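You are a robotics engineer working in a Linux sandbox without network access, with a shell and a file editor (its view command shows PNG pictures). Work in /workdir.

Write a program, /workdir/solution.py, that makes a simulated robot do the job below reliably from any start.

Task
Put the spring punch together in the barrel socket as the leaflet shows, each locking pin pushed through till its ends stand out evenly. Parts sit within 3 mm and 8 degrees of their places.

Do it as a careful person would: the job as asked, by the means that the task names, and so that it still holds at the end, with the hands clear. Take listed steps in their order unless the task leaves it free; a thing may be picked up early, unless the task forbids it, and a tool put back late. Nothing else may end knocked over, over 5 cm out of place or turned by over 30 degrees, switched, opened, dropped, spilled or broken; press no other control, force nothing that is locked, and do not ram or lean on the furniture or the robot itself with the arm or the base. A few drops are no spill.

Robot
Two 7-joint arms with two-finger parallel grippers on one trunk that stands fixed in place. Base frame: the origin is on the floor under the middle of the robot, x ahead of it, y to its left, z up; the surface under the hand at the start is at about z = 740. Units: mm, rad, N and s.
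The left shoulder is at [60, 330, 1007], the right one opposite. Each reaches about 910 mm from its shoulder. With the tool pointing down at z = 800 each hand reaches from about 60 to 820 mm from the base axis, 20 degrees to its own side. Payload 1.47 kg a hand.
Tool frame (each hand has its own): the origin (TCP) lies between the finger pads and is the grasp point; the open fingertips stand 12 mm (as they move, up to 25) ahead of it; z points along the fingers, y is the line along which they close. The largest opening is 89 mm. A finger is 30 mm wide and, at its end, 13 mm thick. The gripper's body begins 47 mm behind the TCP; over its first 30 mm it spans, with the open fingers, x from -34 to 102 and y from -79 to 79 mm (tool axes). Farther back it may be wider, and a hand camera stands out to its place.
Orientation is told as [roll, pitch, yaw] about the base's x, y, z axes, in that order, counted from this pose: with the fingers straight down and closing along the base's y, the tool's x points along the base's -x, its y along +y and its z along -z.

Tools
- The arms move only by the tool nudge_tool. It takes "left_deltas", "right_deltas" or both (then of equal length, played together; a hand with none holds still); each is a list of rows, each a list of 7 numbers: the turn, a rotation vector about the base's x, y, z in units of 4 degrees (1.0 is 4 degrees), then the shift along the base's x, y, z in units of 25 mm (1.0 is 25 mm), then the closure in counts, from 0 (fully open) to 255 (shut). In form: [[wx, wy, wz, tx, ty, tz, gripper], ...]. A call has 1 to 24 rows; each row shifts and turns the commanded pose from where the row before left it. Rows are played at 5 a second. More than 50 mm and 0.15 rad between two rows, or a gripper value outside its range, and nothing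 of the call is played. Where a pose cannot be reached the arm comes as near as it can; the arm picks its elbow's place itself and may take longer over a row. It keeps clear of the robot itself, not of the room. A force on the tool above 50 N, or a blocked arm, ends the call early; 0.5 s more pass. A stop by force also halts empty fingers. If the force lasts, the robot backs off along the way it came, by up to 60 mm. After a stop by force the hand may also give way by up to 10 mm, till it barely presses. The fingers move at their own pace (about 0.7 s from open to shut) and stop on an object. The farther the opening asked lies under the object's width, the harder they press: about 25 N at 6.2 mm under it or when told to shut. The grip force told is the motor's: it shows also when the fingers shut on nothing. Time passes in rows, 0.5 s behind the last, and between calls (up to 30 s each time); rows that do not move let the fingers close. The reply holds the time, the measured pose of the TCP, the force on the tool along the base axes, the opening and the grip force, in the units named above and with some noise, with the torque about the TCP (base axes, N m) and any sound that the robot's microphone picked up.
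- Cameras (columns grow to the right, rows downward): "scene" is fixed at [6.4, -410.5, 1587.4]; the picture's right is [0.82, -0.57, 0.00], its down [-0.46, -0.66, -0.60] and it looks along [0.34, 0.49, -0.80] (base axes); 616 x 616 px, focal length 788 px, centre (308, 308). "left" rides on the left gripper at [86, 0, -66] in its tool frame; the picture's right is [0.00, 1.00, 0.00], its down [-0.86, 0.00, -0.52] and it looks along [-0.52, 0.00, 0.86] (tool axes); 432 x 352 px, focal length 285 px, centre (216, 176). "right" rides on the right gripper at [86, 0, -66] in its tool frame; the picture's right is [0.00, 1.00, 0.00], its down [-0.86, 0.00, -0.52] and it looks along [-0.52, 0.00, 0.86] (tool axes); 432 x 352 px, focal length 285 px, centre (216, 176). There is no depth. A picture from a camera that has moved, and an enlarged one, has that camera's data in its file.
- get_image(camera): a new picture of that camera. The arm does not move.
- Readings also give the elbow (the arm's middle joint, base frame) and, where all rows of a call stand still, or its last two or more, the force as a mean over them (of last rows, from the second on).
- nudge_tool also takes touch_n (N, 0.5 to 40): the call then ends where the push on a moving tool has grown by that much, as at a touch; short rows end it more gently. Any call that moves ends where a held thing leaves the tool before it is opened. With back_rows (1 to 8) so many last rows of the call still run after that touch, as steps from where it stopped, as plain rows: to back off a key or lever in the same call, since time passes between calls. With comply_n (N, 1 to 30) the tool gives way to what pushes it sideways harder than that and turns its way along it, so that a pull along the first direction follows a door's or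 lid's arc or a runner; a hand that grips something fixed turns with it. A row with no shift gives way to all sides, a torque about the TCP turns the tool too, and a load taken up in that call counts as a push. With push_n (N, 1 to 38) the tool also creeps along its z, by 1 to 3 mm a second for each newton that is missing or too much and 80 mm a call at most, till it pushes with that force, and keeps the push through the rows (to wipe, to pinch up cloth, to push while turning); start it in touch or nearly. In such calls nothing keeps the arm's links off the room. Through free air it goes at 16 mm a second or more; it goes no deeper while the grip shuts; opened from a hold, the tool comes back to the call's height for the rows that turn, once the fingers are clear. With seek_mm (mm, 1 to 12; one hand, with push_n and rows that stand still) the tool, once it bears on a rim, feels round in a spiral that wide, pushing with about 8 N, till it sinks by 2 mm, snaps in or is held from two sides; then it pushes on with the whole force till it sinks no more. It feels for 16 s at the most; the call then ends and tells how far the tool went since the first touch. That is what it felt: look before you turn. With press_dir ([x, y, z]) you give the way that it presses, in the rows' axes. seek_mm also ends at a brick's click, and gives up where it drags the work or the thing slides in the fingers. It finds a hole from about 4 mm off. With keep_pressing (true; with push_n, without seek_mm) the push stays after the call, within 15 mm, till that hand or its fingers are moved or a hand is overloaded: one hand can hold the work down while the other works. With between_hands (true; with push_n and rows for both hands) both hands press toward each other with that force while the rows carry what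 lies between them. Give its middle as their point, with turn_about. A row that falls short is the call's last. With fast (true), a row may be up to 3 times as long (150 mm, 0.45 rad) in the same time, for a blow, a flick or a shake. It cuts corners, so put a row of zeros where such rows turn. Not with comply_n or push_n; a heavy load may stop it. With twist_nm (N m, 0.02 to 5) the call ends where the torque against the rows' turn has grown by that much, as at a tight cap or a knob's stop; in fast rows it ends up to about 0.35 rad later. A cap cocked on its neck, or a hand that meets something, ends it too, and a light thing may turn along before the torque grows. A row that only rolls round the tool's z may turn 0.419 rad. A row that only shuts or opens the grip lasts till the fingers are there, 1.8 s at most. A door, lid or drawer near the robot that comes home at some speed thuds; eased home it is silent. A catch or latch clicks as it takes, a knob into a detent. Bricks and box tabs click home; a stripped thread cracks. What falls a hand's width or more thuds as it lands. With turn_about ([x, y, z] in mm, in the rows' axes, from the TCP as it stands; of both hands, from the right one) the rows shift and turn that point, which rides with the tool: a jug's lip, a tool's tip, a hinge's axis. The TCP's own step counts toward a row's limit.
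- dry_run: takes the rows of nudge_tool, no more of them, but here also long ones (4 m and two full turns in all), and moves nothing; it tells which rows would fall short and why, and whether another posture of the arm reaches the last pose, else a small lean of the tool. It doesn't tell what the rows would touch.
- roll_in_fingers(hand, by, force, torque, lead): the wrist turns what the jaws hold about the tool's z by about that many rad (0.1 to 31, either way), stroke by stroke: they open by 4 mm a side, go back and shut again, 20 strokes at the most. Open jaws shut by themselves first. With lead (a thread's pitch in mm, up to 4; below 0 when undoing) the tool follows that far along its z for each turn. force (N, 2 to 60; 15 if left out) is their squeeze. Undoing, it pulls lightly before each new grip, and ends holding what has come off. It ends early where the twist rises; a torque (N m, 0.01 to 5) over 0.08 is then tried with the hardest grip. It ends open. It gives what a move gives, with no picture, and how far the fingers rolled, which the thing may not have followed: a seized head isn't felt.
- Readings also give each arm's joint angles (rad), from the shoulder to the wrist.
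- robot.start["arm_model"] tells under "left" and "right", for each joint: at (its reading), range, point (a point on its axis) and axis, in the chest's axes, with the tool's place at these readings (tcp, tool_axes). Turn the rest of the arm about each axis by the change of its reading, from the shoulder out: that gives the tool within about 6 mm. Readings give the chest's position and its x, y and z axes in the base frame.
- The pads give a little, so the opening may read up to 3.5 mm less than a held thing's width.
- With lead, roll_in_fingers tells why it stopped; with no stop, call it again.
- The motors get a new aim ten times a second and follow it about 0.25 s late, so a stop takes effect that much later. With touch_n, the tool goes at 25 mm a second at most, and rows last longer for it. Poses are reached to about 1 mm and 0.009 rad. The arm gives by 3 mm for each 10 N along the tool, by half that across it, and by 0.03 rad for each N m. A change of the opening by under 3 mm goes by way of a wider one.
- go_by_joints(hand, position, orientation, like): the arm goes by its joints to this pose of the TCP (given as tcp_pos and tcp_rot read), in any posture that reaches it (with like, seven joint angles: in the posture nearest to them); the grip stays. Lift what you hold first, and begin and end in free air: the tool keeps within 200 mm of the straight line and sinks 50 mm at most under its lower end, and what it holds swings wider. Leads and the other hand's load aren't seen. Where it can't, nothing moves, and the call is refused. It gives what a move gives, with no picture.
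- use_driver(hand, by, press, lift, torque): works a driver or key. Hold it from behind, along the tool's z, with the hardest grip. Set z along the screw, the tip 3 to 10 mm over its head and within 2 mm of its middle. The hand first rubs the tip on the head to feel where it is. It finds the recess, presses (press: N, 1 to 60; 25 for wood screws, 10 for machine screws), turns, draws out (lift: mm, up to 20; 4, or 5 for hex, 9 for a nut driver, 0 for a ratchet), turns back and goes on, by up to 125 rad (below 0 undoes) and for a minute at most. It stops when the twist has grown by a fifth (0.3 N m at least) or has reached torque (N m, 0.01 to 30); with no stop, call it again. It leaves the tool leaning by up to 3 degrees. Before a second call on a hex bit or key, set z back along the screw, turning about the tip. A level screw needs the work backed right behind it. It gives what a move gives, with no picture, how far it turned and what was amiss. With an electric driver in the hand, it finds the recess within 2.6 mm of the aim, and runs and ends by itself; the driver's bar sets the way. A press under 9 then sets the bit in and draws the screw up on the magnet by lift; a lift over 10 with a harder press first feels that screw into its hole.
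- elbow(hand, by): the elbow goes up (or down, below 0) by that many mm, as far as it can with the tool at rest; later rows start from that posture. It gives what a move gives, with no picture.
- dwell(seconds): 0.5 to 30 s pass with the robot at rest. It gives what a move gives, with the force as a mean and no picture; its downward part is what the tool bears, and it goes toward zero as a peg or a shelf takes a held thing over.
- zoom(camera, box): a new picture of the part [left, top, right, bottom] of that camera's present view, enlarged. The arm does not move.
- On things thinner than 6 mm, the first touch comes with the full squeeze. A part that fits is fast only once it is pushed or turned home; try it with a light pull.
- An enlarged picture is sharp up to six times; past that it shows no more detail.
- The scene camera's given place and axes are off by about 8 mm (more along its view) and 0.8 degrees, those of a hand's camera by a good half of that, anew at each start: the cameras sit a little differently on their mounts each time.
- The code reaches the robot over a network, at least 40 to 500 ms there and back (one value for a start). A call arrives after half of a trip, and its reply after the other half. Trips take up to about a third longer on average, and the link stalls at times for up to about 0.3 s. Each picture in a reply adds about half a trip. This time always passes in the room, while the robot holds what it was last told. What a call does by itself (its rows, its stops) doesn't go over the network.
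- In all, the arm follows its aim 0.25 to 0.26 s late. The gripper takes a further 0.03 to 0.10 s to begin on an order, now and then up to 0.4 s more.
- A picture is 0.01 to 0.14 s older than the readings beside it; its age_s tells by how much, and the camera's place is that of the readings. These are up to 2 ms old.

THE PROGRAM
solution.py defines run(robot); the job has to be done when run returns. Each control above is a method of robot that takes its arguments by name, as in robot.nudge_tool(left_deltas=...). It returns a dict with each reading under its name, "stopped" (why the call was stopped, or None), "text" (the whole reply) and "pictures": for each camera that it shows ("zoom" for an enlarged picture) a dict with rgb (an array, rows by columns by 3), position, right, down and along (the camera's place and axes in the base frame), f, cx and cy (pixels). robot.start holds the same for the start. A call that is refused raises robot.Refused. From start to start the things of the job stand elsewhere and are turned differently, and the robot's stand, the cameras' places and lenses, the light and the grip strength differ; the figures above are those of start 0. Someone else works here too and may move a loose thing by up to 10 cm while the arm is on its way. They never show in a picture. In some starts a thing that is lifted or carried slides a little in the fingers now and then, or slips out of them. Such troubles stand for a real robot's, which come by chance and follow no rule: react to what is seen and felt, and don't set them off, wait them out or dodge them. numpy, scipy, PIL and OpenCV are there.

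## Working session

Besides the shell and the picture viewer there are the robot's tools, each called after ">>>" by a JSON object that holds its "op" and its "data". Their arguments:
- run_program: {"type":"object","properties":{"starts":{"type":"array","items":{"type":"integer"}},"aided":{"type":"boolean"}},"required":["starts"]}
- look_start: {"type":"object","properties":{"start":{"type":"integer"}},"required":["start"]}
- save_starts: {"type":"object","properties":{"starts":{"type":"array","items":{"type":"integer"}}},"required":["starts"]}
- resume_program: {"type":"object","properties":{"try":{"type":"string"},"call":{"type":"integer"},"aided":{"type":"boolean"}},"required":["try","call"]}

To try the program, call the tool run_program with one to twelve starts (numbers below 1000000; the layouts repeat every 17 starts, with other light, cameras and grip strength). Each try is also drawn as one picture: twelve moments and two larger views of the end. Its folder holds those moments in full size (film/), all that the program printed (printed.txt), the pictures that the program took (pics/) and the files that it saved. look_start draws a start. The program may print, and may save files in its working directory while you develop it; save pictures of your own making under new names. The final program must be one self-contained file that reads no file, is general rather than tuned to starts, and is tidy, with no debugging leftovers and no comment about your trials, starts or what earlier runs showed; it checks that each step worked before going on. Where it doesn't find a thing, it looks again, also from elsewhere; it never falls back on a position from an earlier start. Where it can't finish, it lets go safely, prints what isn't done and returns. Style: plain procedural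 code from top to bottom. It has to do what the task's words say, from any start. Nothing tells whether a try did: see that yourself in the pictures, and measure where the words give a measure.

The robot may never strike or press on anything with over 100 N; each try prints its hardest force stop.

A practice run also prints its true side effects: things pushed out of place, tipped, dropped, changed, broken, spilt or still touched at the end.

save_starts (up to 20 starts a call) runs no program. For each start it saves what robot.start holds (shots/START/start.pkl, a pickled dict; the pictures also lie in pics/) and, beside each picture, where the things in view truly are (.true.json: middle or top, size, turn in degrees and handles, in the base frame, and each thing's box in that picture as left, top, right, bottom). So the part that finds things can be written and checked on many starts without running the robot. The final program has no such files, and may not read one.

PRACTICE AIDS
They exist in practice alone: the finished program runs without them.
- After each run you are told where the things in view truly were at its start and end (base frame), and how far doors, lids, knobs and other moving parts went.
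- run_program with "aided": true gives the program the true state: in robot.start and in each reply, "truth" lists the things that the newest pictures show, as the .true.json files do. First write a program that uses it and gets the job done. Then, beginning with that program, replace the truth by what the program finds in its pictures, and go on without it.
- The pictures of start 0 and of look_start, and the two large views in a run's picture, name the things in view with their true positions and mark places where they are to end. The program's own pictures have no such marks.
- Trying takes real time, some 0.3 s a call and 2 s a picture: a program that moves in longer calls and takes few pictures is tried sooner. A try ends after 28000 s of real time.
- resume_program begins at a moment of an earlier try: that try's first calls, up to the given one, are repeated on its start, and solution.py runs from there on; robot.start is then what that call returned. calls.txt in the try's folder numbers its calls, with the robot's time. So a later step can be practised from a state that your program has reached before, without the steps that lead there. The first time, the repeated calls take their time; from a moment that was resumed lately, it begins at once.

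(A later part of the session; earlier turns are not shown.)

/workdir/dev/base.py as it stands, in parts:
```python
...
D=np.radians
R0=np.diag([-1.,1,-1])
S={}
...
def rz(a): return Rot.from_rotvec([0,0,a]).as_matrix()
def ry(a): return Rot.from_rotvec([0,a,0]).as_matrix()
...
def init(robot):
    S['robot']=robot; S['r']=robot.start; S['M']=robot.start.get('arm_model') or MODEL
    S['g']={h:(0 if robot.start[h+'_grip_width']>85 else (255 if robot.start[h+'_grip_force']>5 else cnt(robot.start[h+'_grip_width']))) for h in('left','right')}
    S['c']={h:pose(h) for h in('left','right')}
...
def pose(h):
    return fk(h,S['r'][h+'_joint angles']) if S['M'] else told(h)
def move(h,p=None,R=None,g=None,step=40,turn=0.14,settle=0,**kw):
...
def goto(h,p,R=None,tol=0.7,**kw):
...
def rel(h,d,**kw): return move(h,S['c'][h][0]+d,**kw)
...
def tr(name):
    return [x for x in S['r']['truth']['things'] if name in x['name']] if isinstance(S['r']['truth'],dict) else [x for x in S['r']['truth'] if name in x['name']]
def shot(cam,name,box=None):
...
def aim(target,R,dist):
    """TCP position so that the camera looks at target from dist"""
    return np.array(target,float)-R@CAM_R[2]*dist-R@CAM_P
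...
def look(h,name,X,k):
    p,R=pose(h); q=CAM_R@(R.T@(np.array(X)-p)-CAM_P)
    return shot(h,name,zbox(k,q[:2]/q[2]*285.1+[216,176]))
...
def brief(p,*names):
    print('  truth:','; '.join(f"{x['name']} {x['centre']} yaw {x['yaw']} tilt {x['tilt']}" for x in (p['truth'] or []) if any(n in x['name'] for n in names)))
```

>>> {"op": "run_program", "data": {"starts": [0,1,5], "aided": true}}

```text
start 0: the program ran to its end; ended at 207 s after 150 calls; force stops 0; side effects: sp barrel is still touched; picture: runs/013_start0/film.png
truly, at the start (base frame, mm): drilled barrel middle [449.0, 73.0, 782.0], turned -78.0 degrees; return spring middle [374.0, 162.0, 768.0], turned -88.0 degrees; pointed plunger middle [375.0, 104.0, 816.0], turned -88.0 degrees; locking pin middle [241.0, -180.0, 743.0], turned -90.0 degrees; outer spring middle [423.0, -129.0, 759.0], turned 65.0 degrees; brass collar middle [254.0, 58.0, 744.0], turned -128.0 degrees; locking pin middle [238.0, -117.0, 743.0], turned 158.0 degrees; pin rest middle [327.0, -160.0, 752.0], turned -90.0 degrees; plunger stand middle [374.0, 164.0, 765.0], turned -88.0 degrees; leaflet middle [653.0, -10.0, 873.0], turned -99.0 degrees; scrap tray middle [442.0, -550.0, 754.0], turned -90.0 degrees
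truly, at the end (base frame, mm): drilled barrel middle [318.0, -11.0, 815.0], turned -79.0 degrees; pointed plunger middle [375.0, 104.0, 816.0], turned -88.0 degrees; locking pin middle [241.0, -180.0, 743.0], turned -90.0 degrees; outer spring middle [423.0, -129.0, 759.0], turned 65.0 degrees; brass collar middle [254.0, 58.0, 744.0], turned -128.0 degrees; locking pin middle [238.0, -117.0, 743.0], turned 158.0 degrees; pin rest middle [327.0, -160.0, 752.0], turned -90.0 degrees; plunger stand middle [374.0, 164.0, 765.0], turned -88.0 degrees; leaflet middle [653.0, -10.0, 873.0], turned -99.0 degrees; scrap tray middle [442.0, -550.0, 754.0], turned -90.0 degrees
survey: [('barrel', [449.0, 73.0, 782.0]), ('return spring', [374.0, 162.0, 768.0]), ('plunger', [375.0, 104.0, 816.0]), ('pin', [241.0, -180.0, 743.0]), ('outer spring', [423.0, -129.0, 759.0]), ('collar', [254.0, 58.0, 744.0]), ('pin', [238.0, -117.0, 743.0])] ['rest', 'socket', 'stand', 'leaflet']
== barrel t 114.9 call 77
  hold barrel False believed [ 0.4  0.  42.9] [ -0.2   0.  -57.3] true [ 1.1  0.8 42.9] tilt 0 yaw 236 w 24.9 call 93
  hold barrel True believed [ 0.4  0.  42.9] [ -0.2   0.  -57.3] true [ 0.9  0.7 42.4] tilt 0 yaw 237 w 24.9 call 99
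touch at [317.   -9.5 809.5]
touch at [318.4  -9.8 810.7]
touch at [317.3  -8.4 810.1]
touch at [317.   -8.7 810.1]
touch at [315.7  -8.5 810.5]
touch at [317.5 -10.5 810.7]
touch at [316.1 -11.1 809.5]
SETBACK the barrel does not go in call 150
still holding

start 1: the program ran to its end; ended at 181 s after 141 calls; force stops 0; side effects: sp barrel is still touched; picture: runs/013_start1/film.png
truly, at the start (base frame, mm): drilled barrel middle [412.0, 240.0, 782.0], turned -179.0 degrees; return spring middle [283.0, 102.0, 768.0], turned -69.0 degrees; pointed plunger middle [304.0, 48.0, 816.0], turned -69.0 degrees; locking pin middle [385.0, -199.0, 743.0], turned 111.0 degrees; outer spring middle [346.0, -37.0, 759.0], turned 70.0 degrees; brass collar middle [320.0, -193.0, 744.0], turned 68.0 degrees; locking pin middle [249.0, -62.0, 743.0], turned -32.0 degrees; plunger stand middle [282.0, 104.0, 765.0], turned -69.0 degrees; pin rest middle [327.0, -260.0, 752.0], turned -90.0 degrees; leaflet middle [615.0, -118.0, 873.0], turned -98.0 degrees
truly, at the end (base frame, mm): drilled barrel middle [317.0, -111.0, 817.0], turned -179.0 degrees; return spring middle [283.0, 102.0, 768.0], turned -69.0 degrees; pointed plunger middle [304.0, 48.0, 816.0], turned -69.0 degrees; locking pin middle [385.0, -199.0, 743.0], turned 111.0 degrees; brass collar middle [320.0, -193.0, 744.0], turned 68.0 degrees; locking pin middle [249.0, -62.0, 743.0], turned -32.0 degrees; pin rest middle [327.0, -260.0, 752.0], turned -90.0 degrees; plunger stand middle [282.0, 104.0, 765.0], turned -69.0 degrees; leaflet middle [615.0, -118.0, 873.0], turned -98.0 degrees; scrap tray middle [442.0, -650.0, 754.0], turned -90.0 degrees
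survey: [('barrel', [412.0, 240.0, 782.0]), ('return spring', [283.0, 102.0, 768.0]), ('plunger', [304.0, 48.0, 816.0]), ('pin', [385.0, -199.0, 743.0]), ('outer spring', [346.0, -37.0, 759.0]), ('collar', [320.0, -193.0, 744.0]), ('pin', [249.0, -62.0, 743.0])] ['rest', 'socket', 'stand', 'leaflet']
== barrel t 105.6 call 77
  hold barrel False believed [-1.2  0.  42.6] [  0.3   0.  -57.3] true [-1.2  0.4 42.6] tilt 0 yaw 121 w 24.6 call 93
  hold barrel True believed [-1.2  0.  42.6] [  0.3   0.  -57.3] true [-0.9  0.4 42.4] tilt 0 yaw 121 w 24.6 call 98
touch at [ 318.  -108.5  810.8]
touch at [ 319.2 -108.3  811.5]
touch at [ 319.3 -107.5  811.4]
touch at [ 316.7 -108.4  810. ]
touch at [ 316.  -110.7  812.6]
touch at [ 316.1 -112.5  811. ]
touch at [ 317.4 -109.5  810.8]
SETBACK the barrel does not go in call 141
still holding

start 5: the program ran to its end; ended at 324 s after 303 calls; force stops 0; side effects: none; picture: runs/013_start5/film.png
truly, at the start (base frame, mm): drilled barrel middle [271.0, 49.0, 782.0], turned 78.0 degrees; return spring middle [429.0, 77.0, 768.0], turned -110.0 degrees; pointed plunger middle [409.0, 22.0, 816.0], turned -110.0 degrees; locking pin middle [260.0, -370.0, 743.0], turned 33.0 degrees; outer spring middle [315.0, 20.0, 759.0], turned -83.0 degrees; brass collar middle [295.0, -28.0, 744.0], turned -14.0 degrees; locking pin middle [250.0, -91.0, 743.0], turned -34.0 degrees; pin rest middle [327.0, -260.0, 752.0], turned -90.0 degrees; leaflet middle [654.0, -77.0, 873.0], turned -103.0 degrees; plunger stand middle [430.0, 79.0, 765.0], turned -110.0 degrees
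truly, at the end (base frame, mm): drilled barrel middle [317.0, -110.0, 792.0], turned 88.0 degrees; pointed plunger middle [317.0, -110.0, 828.0], turned -90.0 degrees; locking pin middle [260.0, -370.0, 743.0], turned 33.0 degrees; outer spring middle [315.0, 20.0, 759.0], turned -83.0 degrees; brass collar middle [295.0, -28.0, 744.0], turned -14.0 degrees; locking pin middle [250.0, -91.0, 743.0], turned -34.0 degrees; pin rest middle [327.0, -260.0, 752.0], turned -90.0 degrees; scrap tray middle [442.0, -650.0, 754.0], turned -90.0 degrees
survey: [('barrel', [271.0, 49.0, 782.0]), ('return spring', [429.0, 77.0, 768.0]), ('plunger', [409.0, 22.0, 816.0]), ('pin', [260.0, -370.0, 743.0]), ('outer spring', [315.0, 20.0, 759.0]), ('collar', [295.0, -28.0, 744.0]), ('pin', [250.0, -91.0, 743.0])] ['rest', 'socket', 'stand', 'leaflet']
== barrel t 79.8 call 77
  hold barrel False believed [-0.8  0.  41.4] [  0.3   0.  -57.3] true [-0.8 -0.6 40.3] tilt 0 yaw 123 w 24.6 call 93
  hold barrel True believed [-0.8  0.  41.4] [  0.3   0.  -57.3] true [-0.4 -0.3 40.9] tilt 0 yaw 123 w 24.6 call 98
touch at [ 317.  -109.8  809.3]
touch at [ 320.1 -108.8  812.7]
touch at [ 318.5 -107.8  811. ]
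touch at [ 316.2 -106.6  812.3]
touch at [ 314.9 -110.1  811.8]
touch at [ 316.7 -110.8  810.3]
seated at [ 317.5 -111.2  809.7] [0.4, 0.5, -1.7]
  fitted barrel (array([-0.3, -0.4, 17.5]), 1) call 148
SETBACK not fitted call 148
== return spring t 140.6 call 148
  hold return spring False believed [ 1.   0.  38.7] [  0.3   0.  -57.3] true [ 1.  -0.5 38.7] tilt 0 yaw 205 w 9.7 call 164
  hold return spring True believed [ 1.   0.  38.7] [  0.3   0.  -57.3] true [ 1.4  0.5 38.6] tilt 0 yaw 205 w 9.7 call 170
seated at [ 317.4 -109.3  839.3] [-0.1, -0.2, 0.1]
  fitted return spring (array([-1.3, -1.4,  0. ]), 0) call 183
== plunger t 176.1 call 183
  hold plunger False believed [-1.9  0.  72.1] [  0.2   0.  -57.3] true [-2.9  0.8 72.1] tilt 1 yaw 160 w 18.6 call 199
  hold plunger True believed [-1.9  0.  72.1] [  0.2   0.  -57.3] true [-1.1  0.  70.9] tilt 0 yaw 159 w 18.6 call 204
seated at [ 318.3 -108.4  826.7] [-0.6, -0.3, -0.1]
  fitted plunger (array([-0.3, -0.4,  0. ]), 0) call 219
  azimuth plunger -111
  azimuth plunger -90
== 0 t 232.3 call 238
SETBACK no clear way for the left hand call 239
survey: [('pin', [260.0, -370.0, 743.0]), ('outer spring', [315.0, 20.0, 759.0]), ('collar', [295.0, -28.0, 744.0]), ('pin', [250.0, -91.0, 743.0])] ['rest', 'socket', 'stand', 'leaflet']
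== 0 t 263.0 call 260
SETBACK no clear way for the left hand call 262
survey: [('pin', [260.0, -370.0, 743.0]), ('outer spring', [315.0, 20.0, 759.0]), ('collar', [295.0, -28.0, 744.0]), ('pin', [250.0, -91.0, 743.0])] ['rest', 'socket', 'stand', 'leaflet']
== 0 t 293.6 call 282
SETBACK no clear way for the left hand call 283
survey: [('pin', [260.0, -370.0, 743.0]), ('outer spring', [315.0, 20.0, 759.0]), ('collar', [295.0, -28.0, 744.0]), ('pin', [250.0, -91.0, 743.0])] ['rest', 'socket', 'stand', 'leaflet']
end t 323.8
```

```bash
cd /workdir; tail -n +1 runs/013_start5/joints.txt | awk 'NR<=8 || (NR>40 && NR<=190)' | grep -v pred | paste - - - | sed 's/  */ /g' | cut -c1-230; sed -n 98,112p runs/013_start0/calls.txt | cut -c1-200
```

```text
left 1 [ 290. 400. 1020.] yaw 1.00 tilt [ 0. -0. 0.] rows 8	 real [ 0.21 -0.93 -0.35 2.56 -0.27 1.48 -2.12] [-137.6, 389.8, 1220.5]	 post [-0.02 -0.87 -0.19 2.57 -0.14 1.44 -2.27]
right 2 [ 290. -400. 1020.] yaw -1.00 tilt [ 0. -0. 0.] rows 8	 real [ 0.66 -1.12 -0.58 2.53 -0.52 1.64 -1.81] [-114.0, -500.9, 1174.3]	 post [-0.02 -0.87 -0.19 2.57 -0.14 1.44 -2.27]
right 41 [ 450. -9. 1059.] yaw -1.57 tilt [ 0.54 0. -0. ] rows 5	 real [ 1.4 -0.21 -0.82 2.08 0.36 0.94 -1.18] [93.3, -366.9, 1301.1]	 post [ 1.07 -0.15 -0.52 2.06 0.47 0.97 -1.25]
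right 46 [ 290. -400. 1020.] yaw -1.00 tilt [ 0. -0. 0.] rows 10	 real [ 0.77 -1.17 -0.62 2.52 -0.57 1.68 -1.71] [-98.3, -529.2, 1163.8]	 post [-0.02 -0.87 -0.19 2.57 -0.14 1.44 -2.27]
left 47 [ 300. -110. 860.] yaw 0.00 tilt [ 0. -0. 0.] rows 12	 real [ 0.97 0.24 0.11 2.07 -0.03 0.84 -2.04] [120.3, 227.5, 1278.4]	 post [ 1.39 0.25 -0.34 2.07 0.11 0.84 -2.15]
left 49 [317. -88. 832.] yaw 1.57 tilt [-0.3 0. 0. ] rows 13	 real [ 0.94 0.15 0.05 2.37 0.42 0.39 -0.95] [114.2, 250.9, 1288.5]	 post [ 1.39 0.18 -0.38 2.35 0.56 0.43 -1.05]
left 51 [ 317. -158. 912.] yaw 1.57 tilt [ 0. -0. 0.] rows 3	 real [ 1.14 0.32 -0.06 1.81 0.03 1.02 -0.5 ] [122.5, 201.7, 1269.6]	 post [ 1.4 0.34 -0.35 1.79 0.13 1.03 -0.58]
left 53 [ 335. -110. 860.] yaw 3.14 tilt [ 0. -0. 0.] rows 13	 real [ 1.24 0.29 -0.24 2.01 0.09 0.85 0.94] [113.8, 205.4, 1273.6]	 post [ 1.33 0.3 -0.34 2. 0.13 0.86 0.92]
left 55 [ 281. -110. 826.] yaw 3.14 tilt [-0. -0.5 0. ] rows 4	 real [ 1.68 0.25 -0.45 2.28 -0.7 0.58 1.84] [68.7, 211.2, 1279.5]	 post [ 1.39 0.24 -0.15 2.26 -0.8 0.63 1.89]
left 57 [317. -92. 860.] yaw -1.57 tilt [ 0. -0. 0.] rows 13	 real [ 1.46 0.24 -0.45 2.1 0.14 0.84 2.5 ] [94.2, 219.6, 1279.6]	 post [ 1.35 0.23 -0.34 2.1 0.1 0.83 2.52]
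left 60 [ 291. -137. 855.] yaw 0.80 tilt [ 0.14 -0.14 0. ] rows 31	 real [ 1.16 0.35 0.02 1.91 -0.23 0.98 -1.02] [119.7, 189.0, 1264.9]	 post [ 1.44 0.37 -0.28 1.91 -0.1 0.95 -1.11]
left 62 [ 290. 400. 1020.] yaw 1.00 tilt [ 0. -0. 0.] rows 13	 real [ 0.62 -1.09 -0.56 2.54 -0.49 1.62 -1.83] [-119.8, 491.4, 1180.0]	 post [-0.02 -0.87 -0.19 2.57 -0.14 1.44 -2.27]
right 63 [ 300. -110. 860.] yaw 0.00 tilt [ 0. -0. 0.] rows 8	 real [ 1.64 -0.49 -0.92 2.68 -0.53 0.85 -2. ] [110.0, -437.0, 1279.4]	 post [ 1.03 -0.33 -0.3 2.7 -0.14 0.76 -2.29]
right 65 [ 317. -131. 832.] yaw -1.57 tilt [ 0.3 0. -0. ] rows 13	 real [ 1.31 -0.47 -0.9 2.88 -0.22 0.44 -0.93] [71.5, -441.6, 1282.8]	 post [ 1.07 -0.38 -0.57 2.88 0.14 0.44 -1.18]
right 67 [317. -61. 912.] yaw -1.57 tilt [ 0. -0. 0.] rows 3	 real [ 1.38 -0.31 -0.56 2.48 -0.2 0.93 -0.6 ] [77.3, -381.2, 1299.0]	 post [ 1.11 -0.27 -0.3 2.48 -0.1 0.92 -0.69]
right 69 [ 335. -110. 860.] yaw -3.14 tilt [ 0. -0. 0.] rows 13	 real [ 1.08 -0.25 -0.41 2.62 -0.14 0.76 0.78] [61.7, -360.2, 1304.8]	 post [ 0.98 -0.23 -0.31 2.62 -0.1 0.75 0.75]
right 71 [ 281. -110. 826.] yaw -3.14 tilt [ 0. -0.5 0. ] rows 4	 real [ 0.8 -0.4 0.1 2.97 -0.99 0.42 1.79] [12.0, -373.7, 1297.4]	 post [ 0.64 -0.4 0.27 2.98 -0.9 0.36 1.72]
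right 73 [ 317. -127. 860.] yaw 1.57 tilt [ 0. -0. 0.] rows 13	 real [ 0.82 -0.32 -0.15 2.69 -0.07 0.77 2.29] [36.6, -367.0, 1299.2]	 post [ 0.96 -0.32 -0.3 2.7 -0.14 0.76 2.34]
right 76 [291. -82. 855.] yaw -0.80 tilt [-0.14 -0.14 0. ] rows 31	 real [ 1.42 -0.27 -0.5 2.64 -0.45 0.83 -1.09] [78.9, -368.8, 1301.7]	 post [ 1.09 -0.24 -0.17 2.64 -0.34 0.79 -1.17]
right 79 [271. 49. 904.] yaw -0.79 tilt [ 0. -0. 0.] rows 4	 real [ 1.58 -0.06 -0.51 2.29 -0.04 0.9 -1.25] [86.3, -301.6, 1300.9]	 post [ 1.39 -0.04 -0.32 2.28 -0.02 0.9 -1.28]
right 95 [ 317. -109. 868.] yaw -0.79 tilt [ 0. 0. -0.] rows 8	 real [ 1.37 -0.35 -0.67 2.63 -0.29 0.81 -1.42] [79.1, -397.4, 1296.9]	 post [ 1. -0.3 -0.3 2.65 -0.12 0.78 -1.56]
right 149 [ 290. -400. 1020.] yaw -1.00 tilt [ 0. -0. 0.] rows 8	 real [ 0.75 -1.16 -0.63 2.52 -0.56 1.67 -1.73] [-105.1, -523.8, 1163.5]	 post [-0.02 -0.87 -0.19 2.57 -0.14 1.44 -2.27]
left 151 [429. 77. 872.] yaw 0.79 tilt [ 0. -0. 0.] rows 9	 real [ 1.16 0.06 -0.55 2.27 0.04 0.82 -1.78] [111.3, 282.2, 1298.1]	 post [ 0.93 0.06 -0.33 2.27 0.03 0.82 -1.78]
left 166 [ 318. -109. 912.] yaw 0.79 tilt [-0. 0. 0.] rows 16	 real [ 1.38 0.19 -0.37 1.99 0.09 0.97 -1.39] [100.4, 234.9, 1286.3]	 post [ 1.36 0.2 -0.34 1.98 0.08 0.98 -1.38]
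left 182 [317. -70. 869.] yaw 1.57 tilt [-0.54 0. 0. ] rows 8	 real [ 1.3 -0.01 -0.33 2.49 0.98 0.35 -1.48] [88.8, 288.8, 1298.8]	 post [ 1.79 -0. -0.81 2.48 1. 0.35 -1.5 ]
left 185 [409. 22. 966.] yaw 1.57 tilt [ 0. -0. 0.] rows 5	 real [ 1.11 -0.02 -0.38 2.06 -0.01 1.1 -0.84] [98.9, 300.5, 1299.7]	 post [ 1.05 -0.01 -0.32 2.06 -0. 1.09 -0.84]
left 201 [ 317. -111. 991.] yaw 1.57 tilt [-0. 0. 0.] rows 6	 real [ 1.21 0.13 -0.17 1.82 0.03 1.2 -0.54] [103.8, 249.4, 1291.5]	 post [ 1.37 0.13 -0.35 1.83 0.05 1.19 -0.56]
left 221 [ 310. -110. 949.] yaw 0.00 tilt [ 0. -0.25 0. ] rows 13	 real [ 1.23 0.07 -0.09 2.05 -0.28 0.93 -1.84] [89.4, 262.8, 1294.4]	 post [ 1.37 0.07 -0.24 2.06 -0.26 0.93 -1.86]
left 223 [ 317. -117. 949.] yaw 1.57 tilt [ 0.25 -0. 0. ] rows 13	 real [ 1.3 0.36 -0.24 1.62 -0.04 1.4 -0.49] [110.2, 189.7, 1263.1]	 post [ 1.36 0.36 -0.31 1.62 -0.01 1.39 -0.51]
left 225 [ 317. -110. 942.] yaw 1.57 tilt [ 0. -0. 0.] rows 2	 real [ 1.26 0.15 -0.23 1.93 0.04 1.06 -0.56] [100.9, 242.8, 1290.9]	 post [ 1.36 0.16 -0.34 1.93 0.06 1.06 -0.57]
left 237 [ 317. -117. 949.] yaw 1.57 tilt [ 0.25 -0. 0. ] rows 4	 real [ 1.32 0.35 -0.26 1.63 -0.03 1.39 -0.5 ] [110.4, 192.6, 1263.5]	 post [ 1.36 0.36 -0.31 1.62 -0.01 1.39 -0.51]
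left 239 [ 283. -355. 826.] yaw 0.58 tilt [ 0. -0. 0.] rows 0	 real [ 1.32 0.35 -0.26 1.63 -0.03 1.39 -0.5 ] [110.4, 192.6, 1263.5]	 post [ 1.34 1.23 -0.29 0.54 0.28 1.39 -1.38]
left 240 [ 290. 400. 1020.] yaw 1.00 tilt [ 0. -0. 0.] rows 12	 real [ 0.88 -1.24 -0.66 2.5 -0.62 1.76 -1.64] [-82.3, 551.7, 1141.6]	 post [-0.02 -0.87 -0.19 2.57 -0.14 1.44 -2.27]
left 242 [ 430. 369. 1059.] yaw 1.57 tilt [-0.54 0. 0. ] rows 7	 real [ 1.18 -0.97 -1.1 2.1 -0.3 1.45 -1.29] [15.1, 560.0, 1191.8]	 post [ 0.2 -0.29 -0.54 2.09 0.37 1.48 -1.95]
left 244 [ 560. 189. 1059.] yaw 1.57 tilt [-0.54 0. 0. ] rows 5	 real [ 1.91 -0.71 -1.47 1.8 -0.22 1.19 -1.12] [172.9, 491.5, 1231.0]	 post [ 0.59 0.09 -0.57 1.77 0.61 1.33 -1.71]
left 246 [ 330. 169. 1059.] yaw 1.57 tilt [-0.54 0. 0. ] rows 6	 real [ 1.19 -1.07 -0.69 2.54 -0.2 1.16 -0.84] [3.7, 562.5, 1183.6]	 post [ 0.79 -0.84 -0.45 2.53 0.17 1.16 -1.18]
left 248 [ 450. 9. 1059.] yaw 1.57 tilt [-0.54 0. 0. ] rows 5	 real [ 1.83 -0.44 -1.15 2.08 0.03 0.9 -0.94] [133.0, 421.0, 1281.2]	 post [ 1.07 -0.15 -0.52 2.06 0.47 0.97 -1.25]
left 250 [ 290. 400. 1020.] yaw 1.00 tilt [ 0. -0. 0.] rows 10	 real [ 0.97 -1.3 -0.68 2.49 -0.67 1.81 -1.57] [-65.7, 570.4, 1122.5]	 post [-0.02 -0.87 -0.19 2.57 -0.14 1.44 -2.27]
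right 252 [ 430. -369. 1059.] yaw -1.57 tilt [ 0.54 0. -0. ] rows 7	 real [ 1.06 -0.79 -1.1 2.1 -0.15 1.4 -1.44] [7.7, -521.7, 1230.8]	 post [ 0.2 -0.29 -0.54 2.09 0.37 1.48 -1.95]
right 254 [ 560. -189. 1059.] yaw -1.57 tilt [ 0.54 0. -0. ] rows 5		
98 144.3 s get_image
99 144.9 s zoom
100 145.6 s zoom
101 147.1 s nudge_tool
102 148.3 s nudge_tool
103 149.8 s nudge_tool
104 151.2 s nudge_tool
105 152.3 s nudge_tool
106 153.4 s nudge_tool
107 154.4 s nudge_tool
108 155.9 s nudge_tool
109 157.4 s nudge_tool
110 158.5 s nudge_tool
111 159.7 s nudge_tool
112 160.7 s nudge_tool
```

```bash
cd /workdir; cat > dev/e9.py <<'E'
def run(robot):
    robot.start.update(robot.dwell(seconds=0.5))
    init(robot)
    h='left' if robot.start['left_grip_force']>5 else 'right'
    K=np.array([317.3,-9.6,0]); R=pose(h)[1]; R=Rot.from_rotvec(np.cross(R[:,2],[0,0,-1])).as_matrix()@R
    held=np.array([0.9,0.7,42.5])
    def at(dx,dy,z): return K+[dx,dy,z]-R@held
    def rep(tag):
        p,A=pose(h); r=S['r']; print(tag,'t',r['time_s'],p+A@held-K,'F',r.get(h+'_mean force',r[h+'_force']),'T',r[h+'_wrist_torque'],[x['centre'] for x in tr('barrel')],(r['stopped'] or '')[:300])
    shot(h,'a')
    for off in ((0,0),(1.5,0),(-2,2)):
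        goto(h,at(*off,815),R); rep('above')
        move(h,settle=1,push_n=10,seek_mm=4,press_dir=[0,0,-1]); rep('seek'); print(S['r']['text'].split('\n')[0][:300])
        move(h,settle=2); rep('rest')
        S['c'][h]=pose(h); rel(h,[0,0,816-(pose(h)[0]+R@held)[2]],step=5); rep('up')
    for off in ((0,0),(1.2,0),(-1.2,1.2)):
        goto(h,at(*off,815),R); rep('above')
        for k in range(6):
            rel(h,[0,0,-3],step=1.5,settle=2); rep(' plain')
            if abs(S['r'][h+'_force'][2])>12: break
        S['c'][h]=pose(h); rel(h,[0,0,816-(pose(h)[0]+R@held)[2]],step=5); rep('up')
    for off in ((1.2,0),(-1.2,1.2)):
        goto(h,at(*off,815),R); rep('above')
        rel(h,[0,0,-18],step=1.5,comply_n=2,touch_n=12); rep(' comply')
        S['c'][h]=pose(h); rel(h,[0,0,816-(pose(h)[0]+R@held)[2]],step=5); rep('up')
E
cat dev/base.py dev/e9.py > solution.py
```

```text
(no output)
```

>>> {"op": "resume_program", "data": {"try": "013_start0", "call": 100, "aided": true}}

```text
start 0: the program ran to its end; ended at 286 s after 68 calls; force stops 0; side effects: sp barrel is still touched; picture: runs/014_start0/film.png
truly, at the start (base frame, mm): drilled barrel middle [449.0, 73.0, 782.0], turned -78.0 degrees; return spring middle [374.0, 162.0, 768.0], turned -88.0 degrees; pointed plunger middle [375.0, 104.0, 816.0], turned -88.0 degrees; locking pin middle [241.0, -180.0, 743.0], turned -90.0 degrees; outer spring middle [423.0, -129.0, 759.0], turned 65.0 degrees; brass collar middle [254.0, 58.0, 744.0], turned -128.0 degrees; locking pin middle [238.0, -117.0, 743.0], turned 158.0 degrees; pin rest middle [327.0, -160.0, 752.0], turned -90.0 degrees; plunger stand middle [374.0, 164.0, 765.0], turned -88.0 degrees; leaflet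 middle [653.0, -10.0, 873.0], turned -99.0 degrees; scrap tray middle [442.0, -550.0, 754.0], turned -90.0 degrees
truly, at the end (base frame, mm): drilled barrel middle [316.0, -11.0, 824.0], turned -89.0 degrees; pointed plunger middle [375.0, 104.0, 816.0], turned -88.0 degrees; locking pin middle [241.0, -180.0, 743.0], turned -90.0 degrees; outer spring middle [423.0, -129.0, 759.0], turned 65.0 degrees; brass collar middle [254.0, 58.0, 744.0], turned -128.0 degrees; locking pin middle [238.0, -117.0, 743.0], turned 158.0 degrees; pin rest middle [327.0, -160.0, 752.0], turned -90.0 degrees; plunger stand middle [374.0, 164.0, 765.0], turned -88.0 degrees; leaflet middle [653.0, -10.0, 873.0], turned -99.0 degrees; scrap tray middle [442.0, -550.0, 754.0], turned -90.0 degrees
, 0.04, 0.01] [[319.0, -11.0, 816.0]] 
 plain t 243.8 [  1.28  -0.51 805.77] F [0.11, 0.25, -1.84] T [0.02, -0.02, -0.02] [[319.0, -11.0, 813.0]] 
 plain t 245.6 [  2.08  -0.6  804.79] F [-0.64, 0.4, 2.4] T [0.02, 0.04, 0.0] [[319.0, -11.0, 812.0]] 
 plain t 247.2 [  3.19  -1.32 804.31] F [-1.95, 2.1, 9.83] T [0.0, 0.13, -0.01] [[320.0, -13.0, 812.0]] 
 plain t 248.9 [  3.53  -2.04 805.03] F [-1.53, 3.76, 13.35] T [0.05, 0.08, -0.03] [[320.0, -13.0, 812.0]] 
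up t 250.4 [  1.81   0.2  807.68] F [-0.2, 0.3, -1.9] T [0.03, -0.04, 0.0] [[319.0, -11.0, 815.0]] 
above t 256.1 [ -0.35   0.35 816.41] F [-0.1, 0.0, -1.7] T [0.0, -0.02, -0.04] [[316.0, -10.0, 823.0]] 
 plain t 257.7 [ -0.56   1.05 813.77] F [-0.11, 0.12, -1.85] T [-0.01, -0.02, 0.0] [[316.0, -10.0, 821.0]] 
 plain t 259.4 [ -0.21   1.24 810.47] F [-0.08, -0.21, -1.47] T [0.02, -0.01, -0.01] [[317.0, -9.0, 817.0]] 
 plain t 261.1 [ -1.43   1.36 807.22] F [0.18, 0.1, -2.02] T [-0.04, 0.03, 0.02] [[315.0, -9.0, 814.0]] 
 plain t 262.7 [ -1.     1.18 804.92] F [0.89, -0.19, 1.54] T [-0.03, -0.06, 0.02] [[316.0, -10.0, 812.0]] 
 plain t 264.4 [ -1.53   0.98 804.64] F [-0.6, 1.71, 8.91] T [0.16, 0.17, -0.01] [[316.0, -10.0, 812.0]] 
 plain t 266.1 [ -0.07   0.88 803.96] F [-0.3, 2.95, 12.46] T [0.27, 0.2, -0.05] [[316.0, -10.0, 812.0]] 
up t 267.6 [ -1.49   0.76 809.62] F [0.0, 0.5, -3.1] T [0.0, 0.0, -0.02] [[315.0, -10.0, 818.0]] 
above t 269.9 [  1.     0.37 815.38] F [-0.9, 0.4, -1.9] T [0.02, 0.01, -0.02] [[318.0, -10.0, 823.0]] 
STOP stopped in row 12 (left hand): the force on the tool changed by as muc
 comply t 273.4 [  0.95   0.81 802.36] F [-0.3, 0.0, -0.8] T [-0.02, 0.02, 0.01] [[318.0, -10.0, 811.0]] stopped in row 12 (left hand): the force on the tool changed by as much as was asked; the commanded pose now lies on the row's line, as far along as the tool got
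up t 274.9 [  0.36   0.47 815.48] F [0.6, 0.1, -2.9] T [0.03, -0.04, 0.02] [[317.0, -10.0, 824.0]] 
above t 280.5 [ -1.79   2.17 814.09] F [0.7, -0.2, -2.0] T [0.02, 0.01, 0.01] [[315.0, -9.0, 823.0]] 
STOP stopped in row 12 (left hand): the force on the tool changed by as muc
 comply t 283.9 [ -0.67   1.15 804.1 ] F [0.2, -0.4, -1.0] T [0.0, -0.02, -0.02] [[316.0, -9.0, 812.0]] stopped in row 12 (left hand): the force on the tool changed by as much as was asked; the commanded pose now lies on the row's line, as far along as the tool got
up t 285.4 [ -0.53   0.67 815.76] F [0.0, -0.4, -1.8] T [0.01, -0.01, -0.02] [[316.0, -11.0, 824.0]]
```

```bash
cd /workdir; cut -c1-420 runs/014_start0/printed.txt | head -36
```

```text
above t 148.4 [  0.3    0.19 815.6 ] F [-0.9, -0.7, -2.0] T [0.03, -0.02, 0.0] [[318.0, -10.0, 816.0]] 
STOP stopped in row 2 (left hand): it sank and bears again, or is held from
seek t 159.0 [  0.86   2.1  791.68] F [-0.73, 0.65, 4.87] T [-0.06, -0.04, -0.04] [[318.0, -8.0, 793.0]] stopped in row 2 (left hand): it sank and bears again, or is held from two sides; the commanded pose is now the measured one
time_s: 159.0
rest t 160.4 [  0.63   2.37 791.8 ] F [-0.08, -0.49, -2.24] T [0.0, -0.01, -0.01] [[318.0, -8.0, 793.0]] 
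up t 162.4 [  2.44   2.98 815.12] F [-0.5, 0.2, -2.3] T [0.02, 0.0, 0.0] [[319.0, -8.0, 816.0]] 
above t 168.0 [  1.12  -1.25 816.99] F [0.2, 1.0, -2.5] T [0.0, 0.01, 0.0] [[317.0, -12.0, 818.0]] 
seek t 185.6 [ -0.96   1.52 807.76] F [0.36, 0.6, 5.83] T [-0.06, -0.2, -0.02] [[316.0, -8.0, 810.0]] 
time_s: 185.6
rest t 187.2 [ -1.31   1.99 807.6 ] F [2.36, -1.37, 2.98] T [-0.08, -0.18, 0.0] [[316.0, -8.0, 810.0]] 
up t 188.5 [ -4.35   4.32 811.03] F [-0.6, -0.4, -1.8] T [-0.01, -0.03, 0.02] [[313.0, -6.0, 814.0]] 
above t 194.0 [ -1.93   0.95 815.76] F [0.2, 0.1, -1.2] T [-0.02, 0.0, 0.02] [[316.0, -9.0, 819.0]] 
seek t 213.5 [ -0.54   0.12 787.55] F [0.87, -0.4, 5.34] T [-0.14, 0.07, -0.01] [[317.0, -9.0, 793.0]] 
time_s: 213.5
rest t 215.0 [ -0.54   0.12 787.85] F [-1.43, -3.92, 6.08] T [-0.14, 0.04, 0.01] [[318.0, -9.0, 793.0]] 
up t 217.1 [  0.64   4.93 812.44] F [0.4, -0.4, -1.0] T [0.01, -0.01, 0.03] [[318.0, -5.0, 817.0]] 
above t 221.5 [  0.54   0.14 814.88] F [-0.9, 0.7, -2.4] T [0.01, -0.05, 0.02] [[318.0, -11.0, 820.0]] 
 plain t 223.2 [  0.04   1.25 811.01] F [-0.08, 0.01, -1.65] T [0.0, -0.03, -0.01] [[317.0, -10.0, 816.0]] 
 plain t 224.8 [ -0.09  -0.02 808.36] F [-0.06, -0.21, -1.81] T [0.04, 0.0, -0.03] [[317.0, -11.0, 814.0]] 
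 plain t 226.6 [ -0.04  -0.55 806.88] F [-0.32, 0.21, 0.71] T [-0.05, 0.03, 0.0] [[317.0, -11.0, 812.0]] 
 plain t 228.3 [  1.34  -0.22 807.03] F [-1.3, 1.02, 5.91] T [-0.07, 0.14, -0.05] [[318.0, -11.0, 812.0]] 
 plain t 230.0 [  1.67  -0.2  806.33] F [-1.18, 3.2, 11.48] T [0.07, 0.11, -0.04] [[318.0, -11.0, 812.0]] 
 plain t 231.8 [  1.51  -0.72 804.22] F [-0.3, 3.41, 11.65] T [0.03, 0.02, -0.01] [[318.0, -12.0, 812.0]] 
up t 233.3 [  0.28   0.88 808.27] F [0.0, 0.0, -1.5] T [-0.01, -0.02, 0.01] [[317.0, -10.0, 815.0]] 
above t 238.7 [  1.22  -0.33 814.91] F [-0.4, -0.4, -1.5] T [-0.02, -0.03, 0.02] [[318.0, -11.0, 822.0]] 
 plain t 240.3 [  1.83   0.26 812.14] F [-0.15, -0.03, -1.91] T [-0.01, 0.0, -0.04] [[319.0, -11.0, 819.0]] 
 plain t 242.0 [  2.2   -0.25 808.96] F [0.22, -0.16, -1.64] T [-0.01, 0.04, 0.01] [[319.0, -11.0, 816.0]] 
 plain t 243.8 [  1.28  -0.51 805.77] F [0.11, 0.25, -1.84] T [0.02, -0.02, -0.02] [[319.0, -11.0, 813.0]] 
 plain t 245.6 [  2.08  -0.6  804.79] F [-0.64, 0.4, 2.4] T [0.02, 0.04, 0.0] [[319.0, -11.0, 812.0]] 
 plain t 247.2 [  3.19  -1.32 804.31] F [-1.95, 2.1, 9.83] T [0.0, 0.13, -0.01] [[320.0, -13.0, 812.0]] 
 plain t 248.9 [  3.53  -2.04 805.03] F [-1.53, 3.76, 13.35] T [0.05, 0.08, -0.03] [[320.0, -13.0, 812.0]] 
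up t 250.4 [  1.81   0.2  807.68] F [-0.2, 0.3, -1.9] T [0.03, -0.04, 0.0] [[319.0, -11.0, 815.0]] 
above t 256.1 [ -0.35   0.35 816.41] F [-0.1, 0.0, -1.7] T [0.0, -0.02, -0.04] [[316.0, -10.0, 823.0]] 
 plain t 257.7 [ -0.56   1.05 813.77] F [-0.11, 0.12, -1.85] T [-0.01, -0.02, 0.0] [[316.0, -10.0, 821.0]] 
 plain t 259.4 [ -0.21   1.24 810.47] F [-0.08, -0.21, -1.47] T [0.02, -0.01, -0.01] [[317.0, -9.0, 817.0]] 
 plain t 261.1 [ -1.43   1.36 807.22] F [0.18, 0.1, -2.02] T [-0.04, 0.03, 0.02] [[315.0, -9.0, 814.0]] 
```

```bash
cd /workdir; python3 - <<'E'
import pickle,glob,cv2,numpy as np
from PIL import Image
fs=sorted(glob.glob('runs/013_start0/v*_cal.pkl')); print(fs)
W=[]
for f in [fs[1],fs[4],fs[8]]:
    d=pickle.load(open(f,'rb')); im=cv2.imdecode(d['rgb'],1)
    c=im[176-80:176+80,216-80:216+80].astype(float); c=np.clip((c/255)**.5*1.5,0,1)*255
    W.append(cv2.resize(c.astype(np.uint8),None,fx=2.7,fy=2.7,interpolation=cv2.INTER_CUBIC))
Image.fromarray(np.hstack(W)).save('/tmp/a.png')
E
```

```text
['runs/013_start0/v033_cal.pkl', 'runs/013_start0/v034_cal.pkl', 'runs/013_start0/v035_cal.pkl', 'runs/013_start0/v036_cal.pkl', 'runs/013_start0/v037_cal.pkl', 'runs/013_start0/v038_cal.pkl', 'runs/013_start0/v039_cal.pkl', 'runs/013_start0/v040_cal.pkl', 'runs/013_start0/v041_cal.pkl', 'runs/013_start0/v042_cal.pkl', 'runs/013_start0/v043_cal.pkl', 'runs/013_start0/v044_cal.pkl', 'runs/013_start0/v045_cal.pkl', 'runs/013_start0/v046_cal.pkl']
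```

View /tmp/a.png

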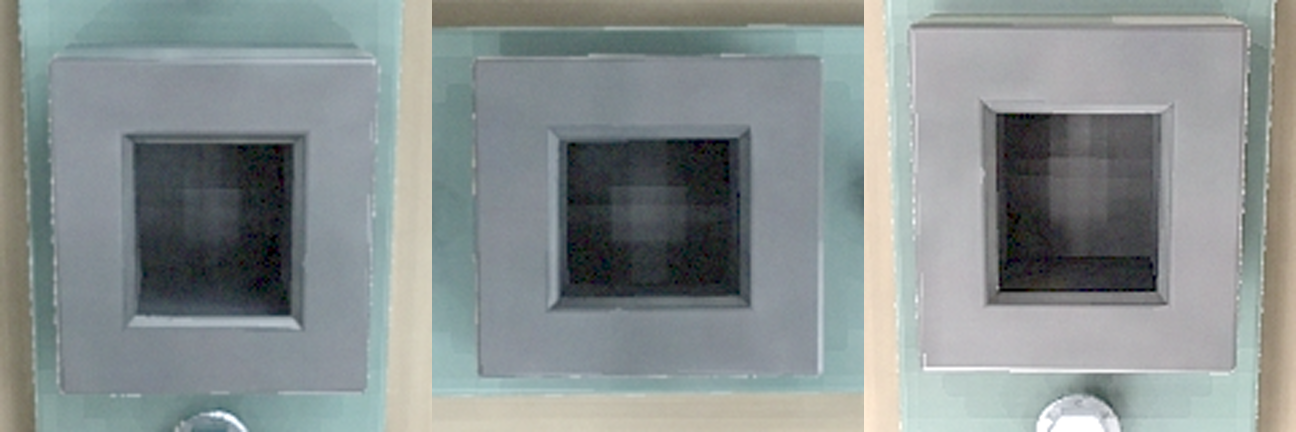

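```bash
cd /workdir; cat > dev/show.py <<'E'
"""show.py out cols scale gamma pkl..."""
import sys,pickle,cv2,numpy as np
from PIL import Image, ImageDraw
out=sys.argv[1]; cols=int(sys.argv[2]); sc=float(sys.argv[3]); g=float(sys.argv[4]); fs=sys.argv[5:]
ims=[]
for f in fs:
    d=pickle.load(open(f,'rb')); im=d['rgb'] if d['rgb'].ndim==3 else cv2.imdecode(d['rgb'],1)
    im=((im/255.)**g*255).astype(np.uint8)
    i=Image.fromarray(im); i=i.resize((int(i.width*sc),int(i.height*sc)),Image.LANCZOS)
    ImageDraw.Draw(i).text((3,3),f.split('/')[-2][4:]+' '+f.split('/')[-1][:-4],fill=(255,255,0)); ims.append(i)
w=max(i.width for i in ims); h=max(i.height for i in ims)
W=Image.new('RGB',(w*cols,h*((len(ims)+cols-1)//cols)))
for k,i in enumerate(ims): W.paste(i,((k%cols)*w,(k//cols)*h))
W.save(out); print(W.size)
E
ls runs/013_start5/*.pkl | sed 's/.*\///' | sed -n '47,90p' | tr '\n' ' '; python3 dev/show.py /tmp/a.png 3 1 0.7 runs/013_start0/v*_sight_barrel.pkl runs/013_start0/v*_hold_barrel.pkl runs/013_start1/v*_sight_barrel.pkl runs/013_start1/v*_hold_barrel.pkl runs/013_start0/v*_mouth_barrel.pkl runs/013_start1/v*_mouth_barrel.pkl runs/013_start5/v*_mouth_barrel.pkl
```

```text
v047_sightwide_barrel.pkl v048_sight_barrel.pkl v049_sightwide_barrel.pkl v050_sight_barrel.pkl v051_holdwide_barrel.pkl v052_gripped_barrel.pkl v053_holdwide_barrel.pkl v054_hold_barrel.pkl v055_mouth_barrel.pkl v056_fitted_barrel.pkl v057_sightwide_returnspring.pkl v058_sight_returnspring.pkl v059_sightwide_returnspring.pkl v060_sight_returnspring.pkl v061_holdwide_returnspring.pkl v062_gripped_returnspring.pkl v063_holdwide_returnspring.pkl v064_hold_returnspring.pkl v065_mouth_returnspring.pkl v066_fitted_returnspring.pkl v067_bore.pkl v068_sightwide_plunger.pkl v069_sight_plunger.pkl v070_sightwide_plunger.pkl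 v071_sight_plunger.pkl v072_holdwide_plunger.pkl v073_gripped_plunger.pkl v074_holdwide_plunger.pkl v075_hold_plunger.pkl v076_mouth_plunger.pkl v077_fitted_plunger.pkl v078_azimuth_plunger.pkl v079_azimuth_plunger.pkl v080_azimuth_plunger.pkl v081_survey.pkl v082_survey.pkl v083_survey.pkl v084_survey.pkl v085_survey.pkl v086_survey.pkl v087_survey.pkl v088_survey.pkl v089_survey.pkl v090_survey.pkl (1296, 1056)
```

View /tmp/a.png

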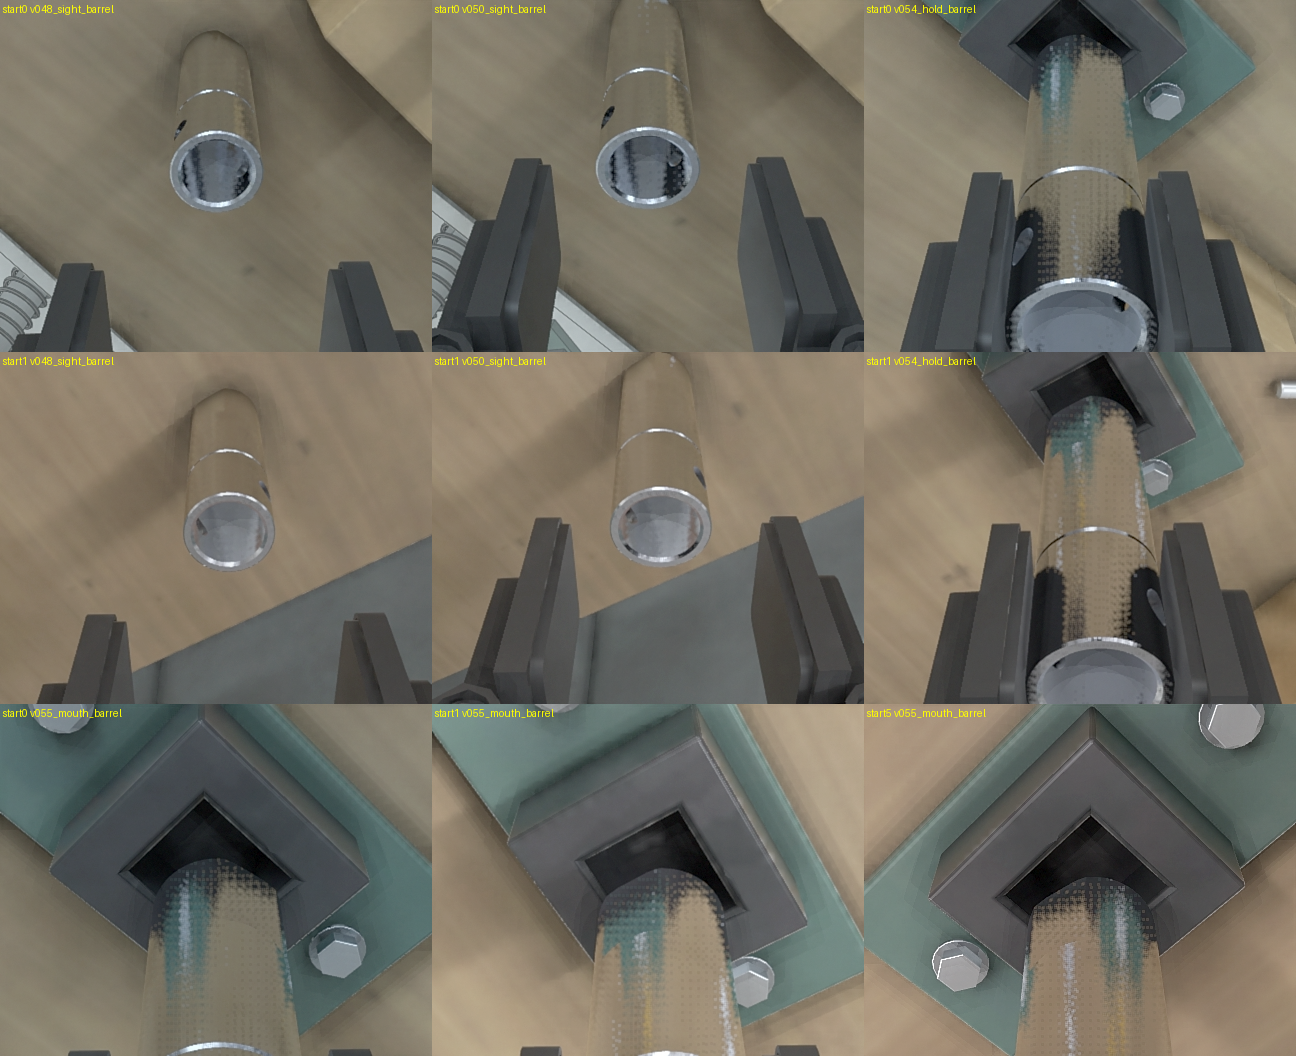

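```bash
cd /workdir; ls runs/003_start2 runs/003_start2/pics | tr '\n' ' '; cat > dev/e10.py <<'E'
def run(robot):
    init(robot)
    h='right'; B=np.array([216,-134,753.])
    for i,(yaw,p,d) in enumerate(((-90,31,190),(-180,0,190),(-90,-5,190),(-270,-5,190),(-135,0,190))):
        R=rz(D(yaw))@ry(D(p))@R0
        move(h,aim(B,R,d)+[0,0,30],R); move(h,aim(B,R,d),R)
        brief(look(h,'b%d'%i,B,2.3),'barrel')
    B=np.array([481,-124,747.])
    for i,(yaw,p,d) in enumerate(((-270,0,190),(-135,0,190),(-90,31,190),(0,0,190))):
        R=rz(D(yaw))@ry(D(p))@R0
        if yaw==-135: move(h,None,rz(D(-200))@R0)
        move(h,aim(B,R,d)+[0,0,90],R); move(h,aim(B,R,d),R)
        brief(look(h,'c%d'%i,B,3),'collar')
E
cat dev/base.py dev/e10.py > solution.py
```

```text
runs/003_start2: pics  runs/003_start2/pics: 000_left.json 000_left.png 000_right.json 000_right.png 000_scene.json 000_scene.png 
```

>>> {"op": "run_program", "data": {"starts": [2], "aided": true}}

```text
start 2: the program ran to its end; ended at 40 s after 28 calls; force stops 0; side effects: none; picture: runs/015_start2/film.png
truly, at the start (base frame, mm): drilled barrel middle [216.0, -134.0, 753.0], turned -91.0 degrees; return spring middle [386.0, 91.0, 768.0], turned -127.0 degrees; pointed plunger middle [351.0, 45.0, 816.0], turned -127.0 degrees; locking pin middle [477.0, -115.0, 743.0], turned 112.0 degrees; outer spring middle [426.0, -90.0, 759.0], turned -4.0 degrees; brass collar middle [481.0, -128.0, 747.0], turned 143.0 degrees; locking pin middle [262.0, 38.0, 743.0], turned -5.0 degrees; pin rest middle [327.0, -260.0, 752.0], turned -90.0 degrees; plunger stand middle [387.0, 92.0, 765.0], turned -127.0 degrees; leaflet middle [633.0, -68.0, 873.0], turned -84.0 degrees
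truly, at the end (base frame, mm): drilled barrel middle [216.0, -134.0, 753.0], turned -91.0 degrees; return spring middle [386.0, 91.0, 768.0], turned -127.0 degrees; pointed plunger middle [351.0, 45.0, 816.0], turned -127.0 degrees; locking pin middle [477.0, -115.0, 743.0], turned 112.0 degrees; outer spring middle [426.0, -90.0, 759.0], turned -4.0 degrees; brass collar middle [481.0, -128.0, 747.0], turned 143.0 degrees; locking pin middle [262.0, 38.0, 743.0], turned -5.0 degrees; leaflet middle [633.0, -68.0, 873.0], turned -84.0 degrees; pin rest middle [327.0, -260.0, 752.0], turned -90.0 degrees; plunger stand middle [387.0, 92.0, 765.0], turned -127.0 degrees
  truth: drilled barrel [216.0, -134.0, 753.0] yaw -91.0 tilt 90
  truth: drilled barrel [216.0, -134.0, 753.0] yaw -91.0 tilt 90
  truth: drilled barrel [216.0, -134.0, 753.0] yaw -91.0 tilt 90
  truth: drilled barrel [216.0, -134.0, 753.0] yaw -91.0 tilt 90
  truth: drilled barrel [216.0, -134.0, 753.0] yaw -91.0 tilt 90
  truth: brass collar [481.0, -128.0, 747.0] yaw 143.0 tilt 15
  truth: brass collar [481.0, -128.0, 747.0] yaw 143.0 tilt 15
  truth: brass collar [481.0, -128.0, 747.0] yaw 143.0 tilt 15
  truth: brass collar [481.0, -128.0, 747.0] yaw 143.0 tilt 15
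```

```bash
cd /workdir; python3 dev/show.py /tmp/a.png 3 1 0.8 runs/015_start2/b?.pkl runs/015_start2/c[123].pkl runs/015_start2/c0.pkl
```

```text
(1296, 1056)
```

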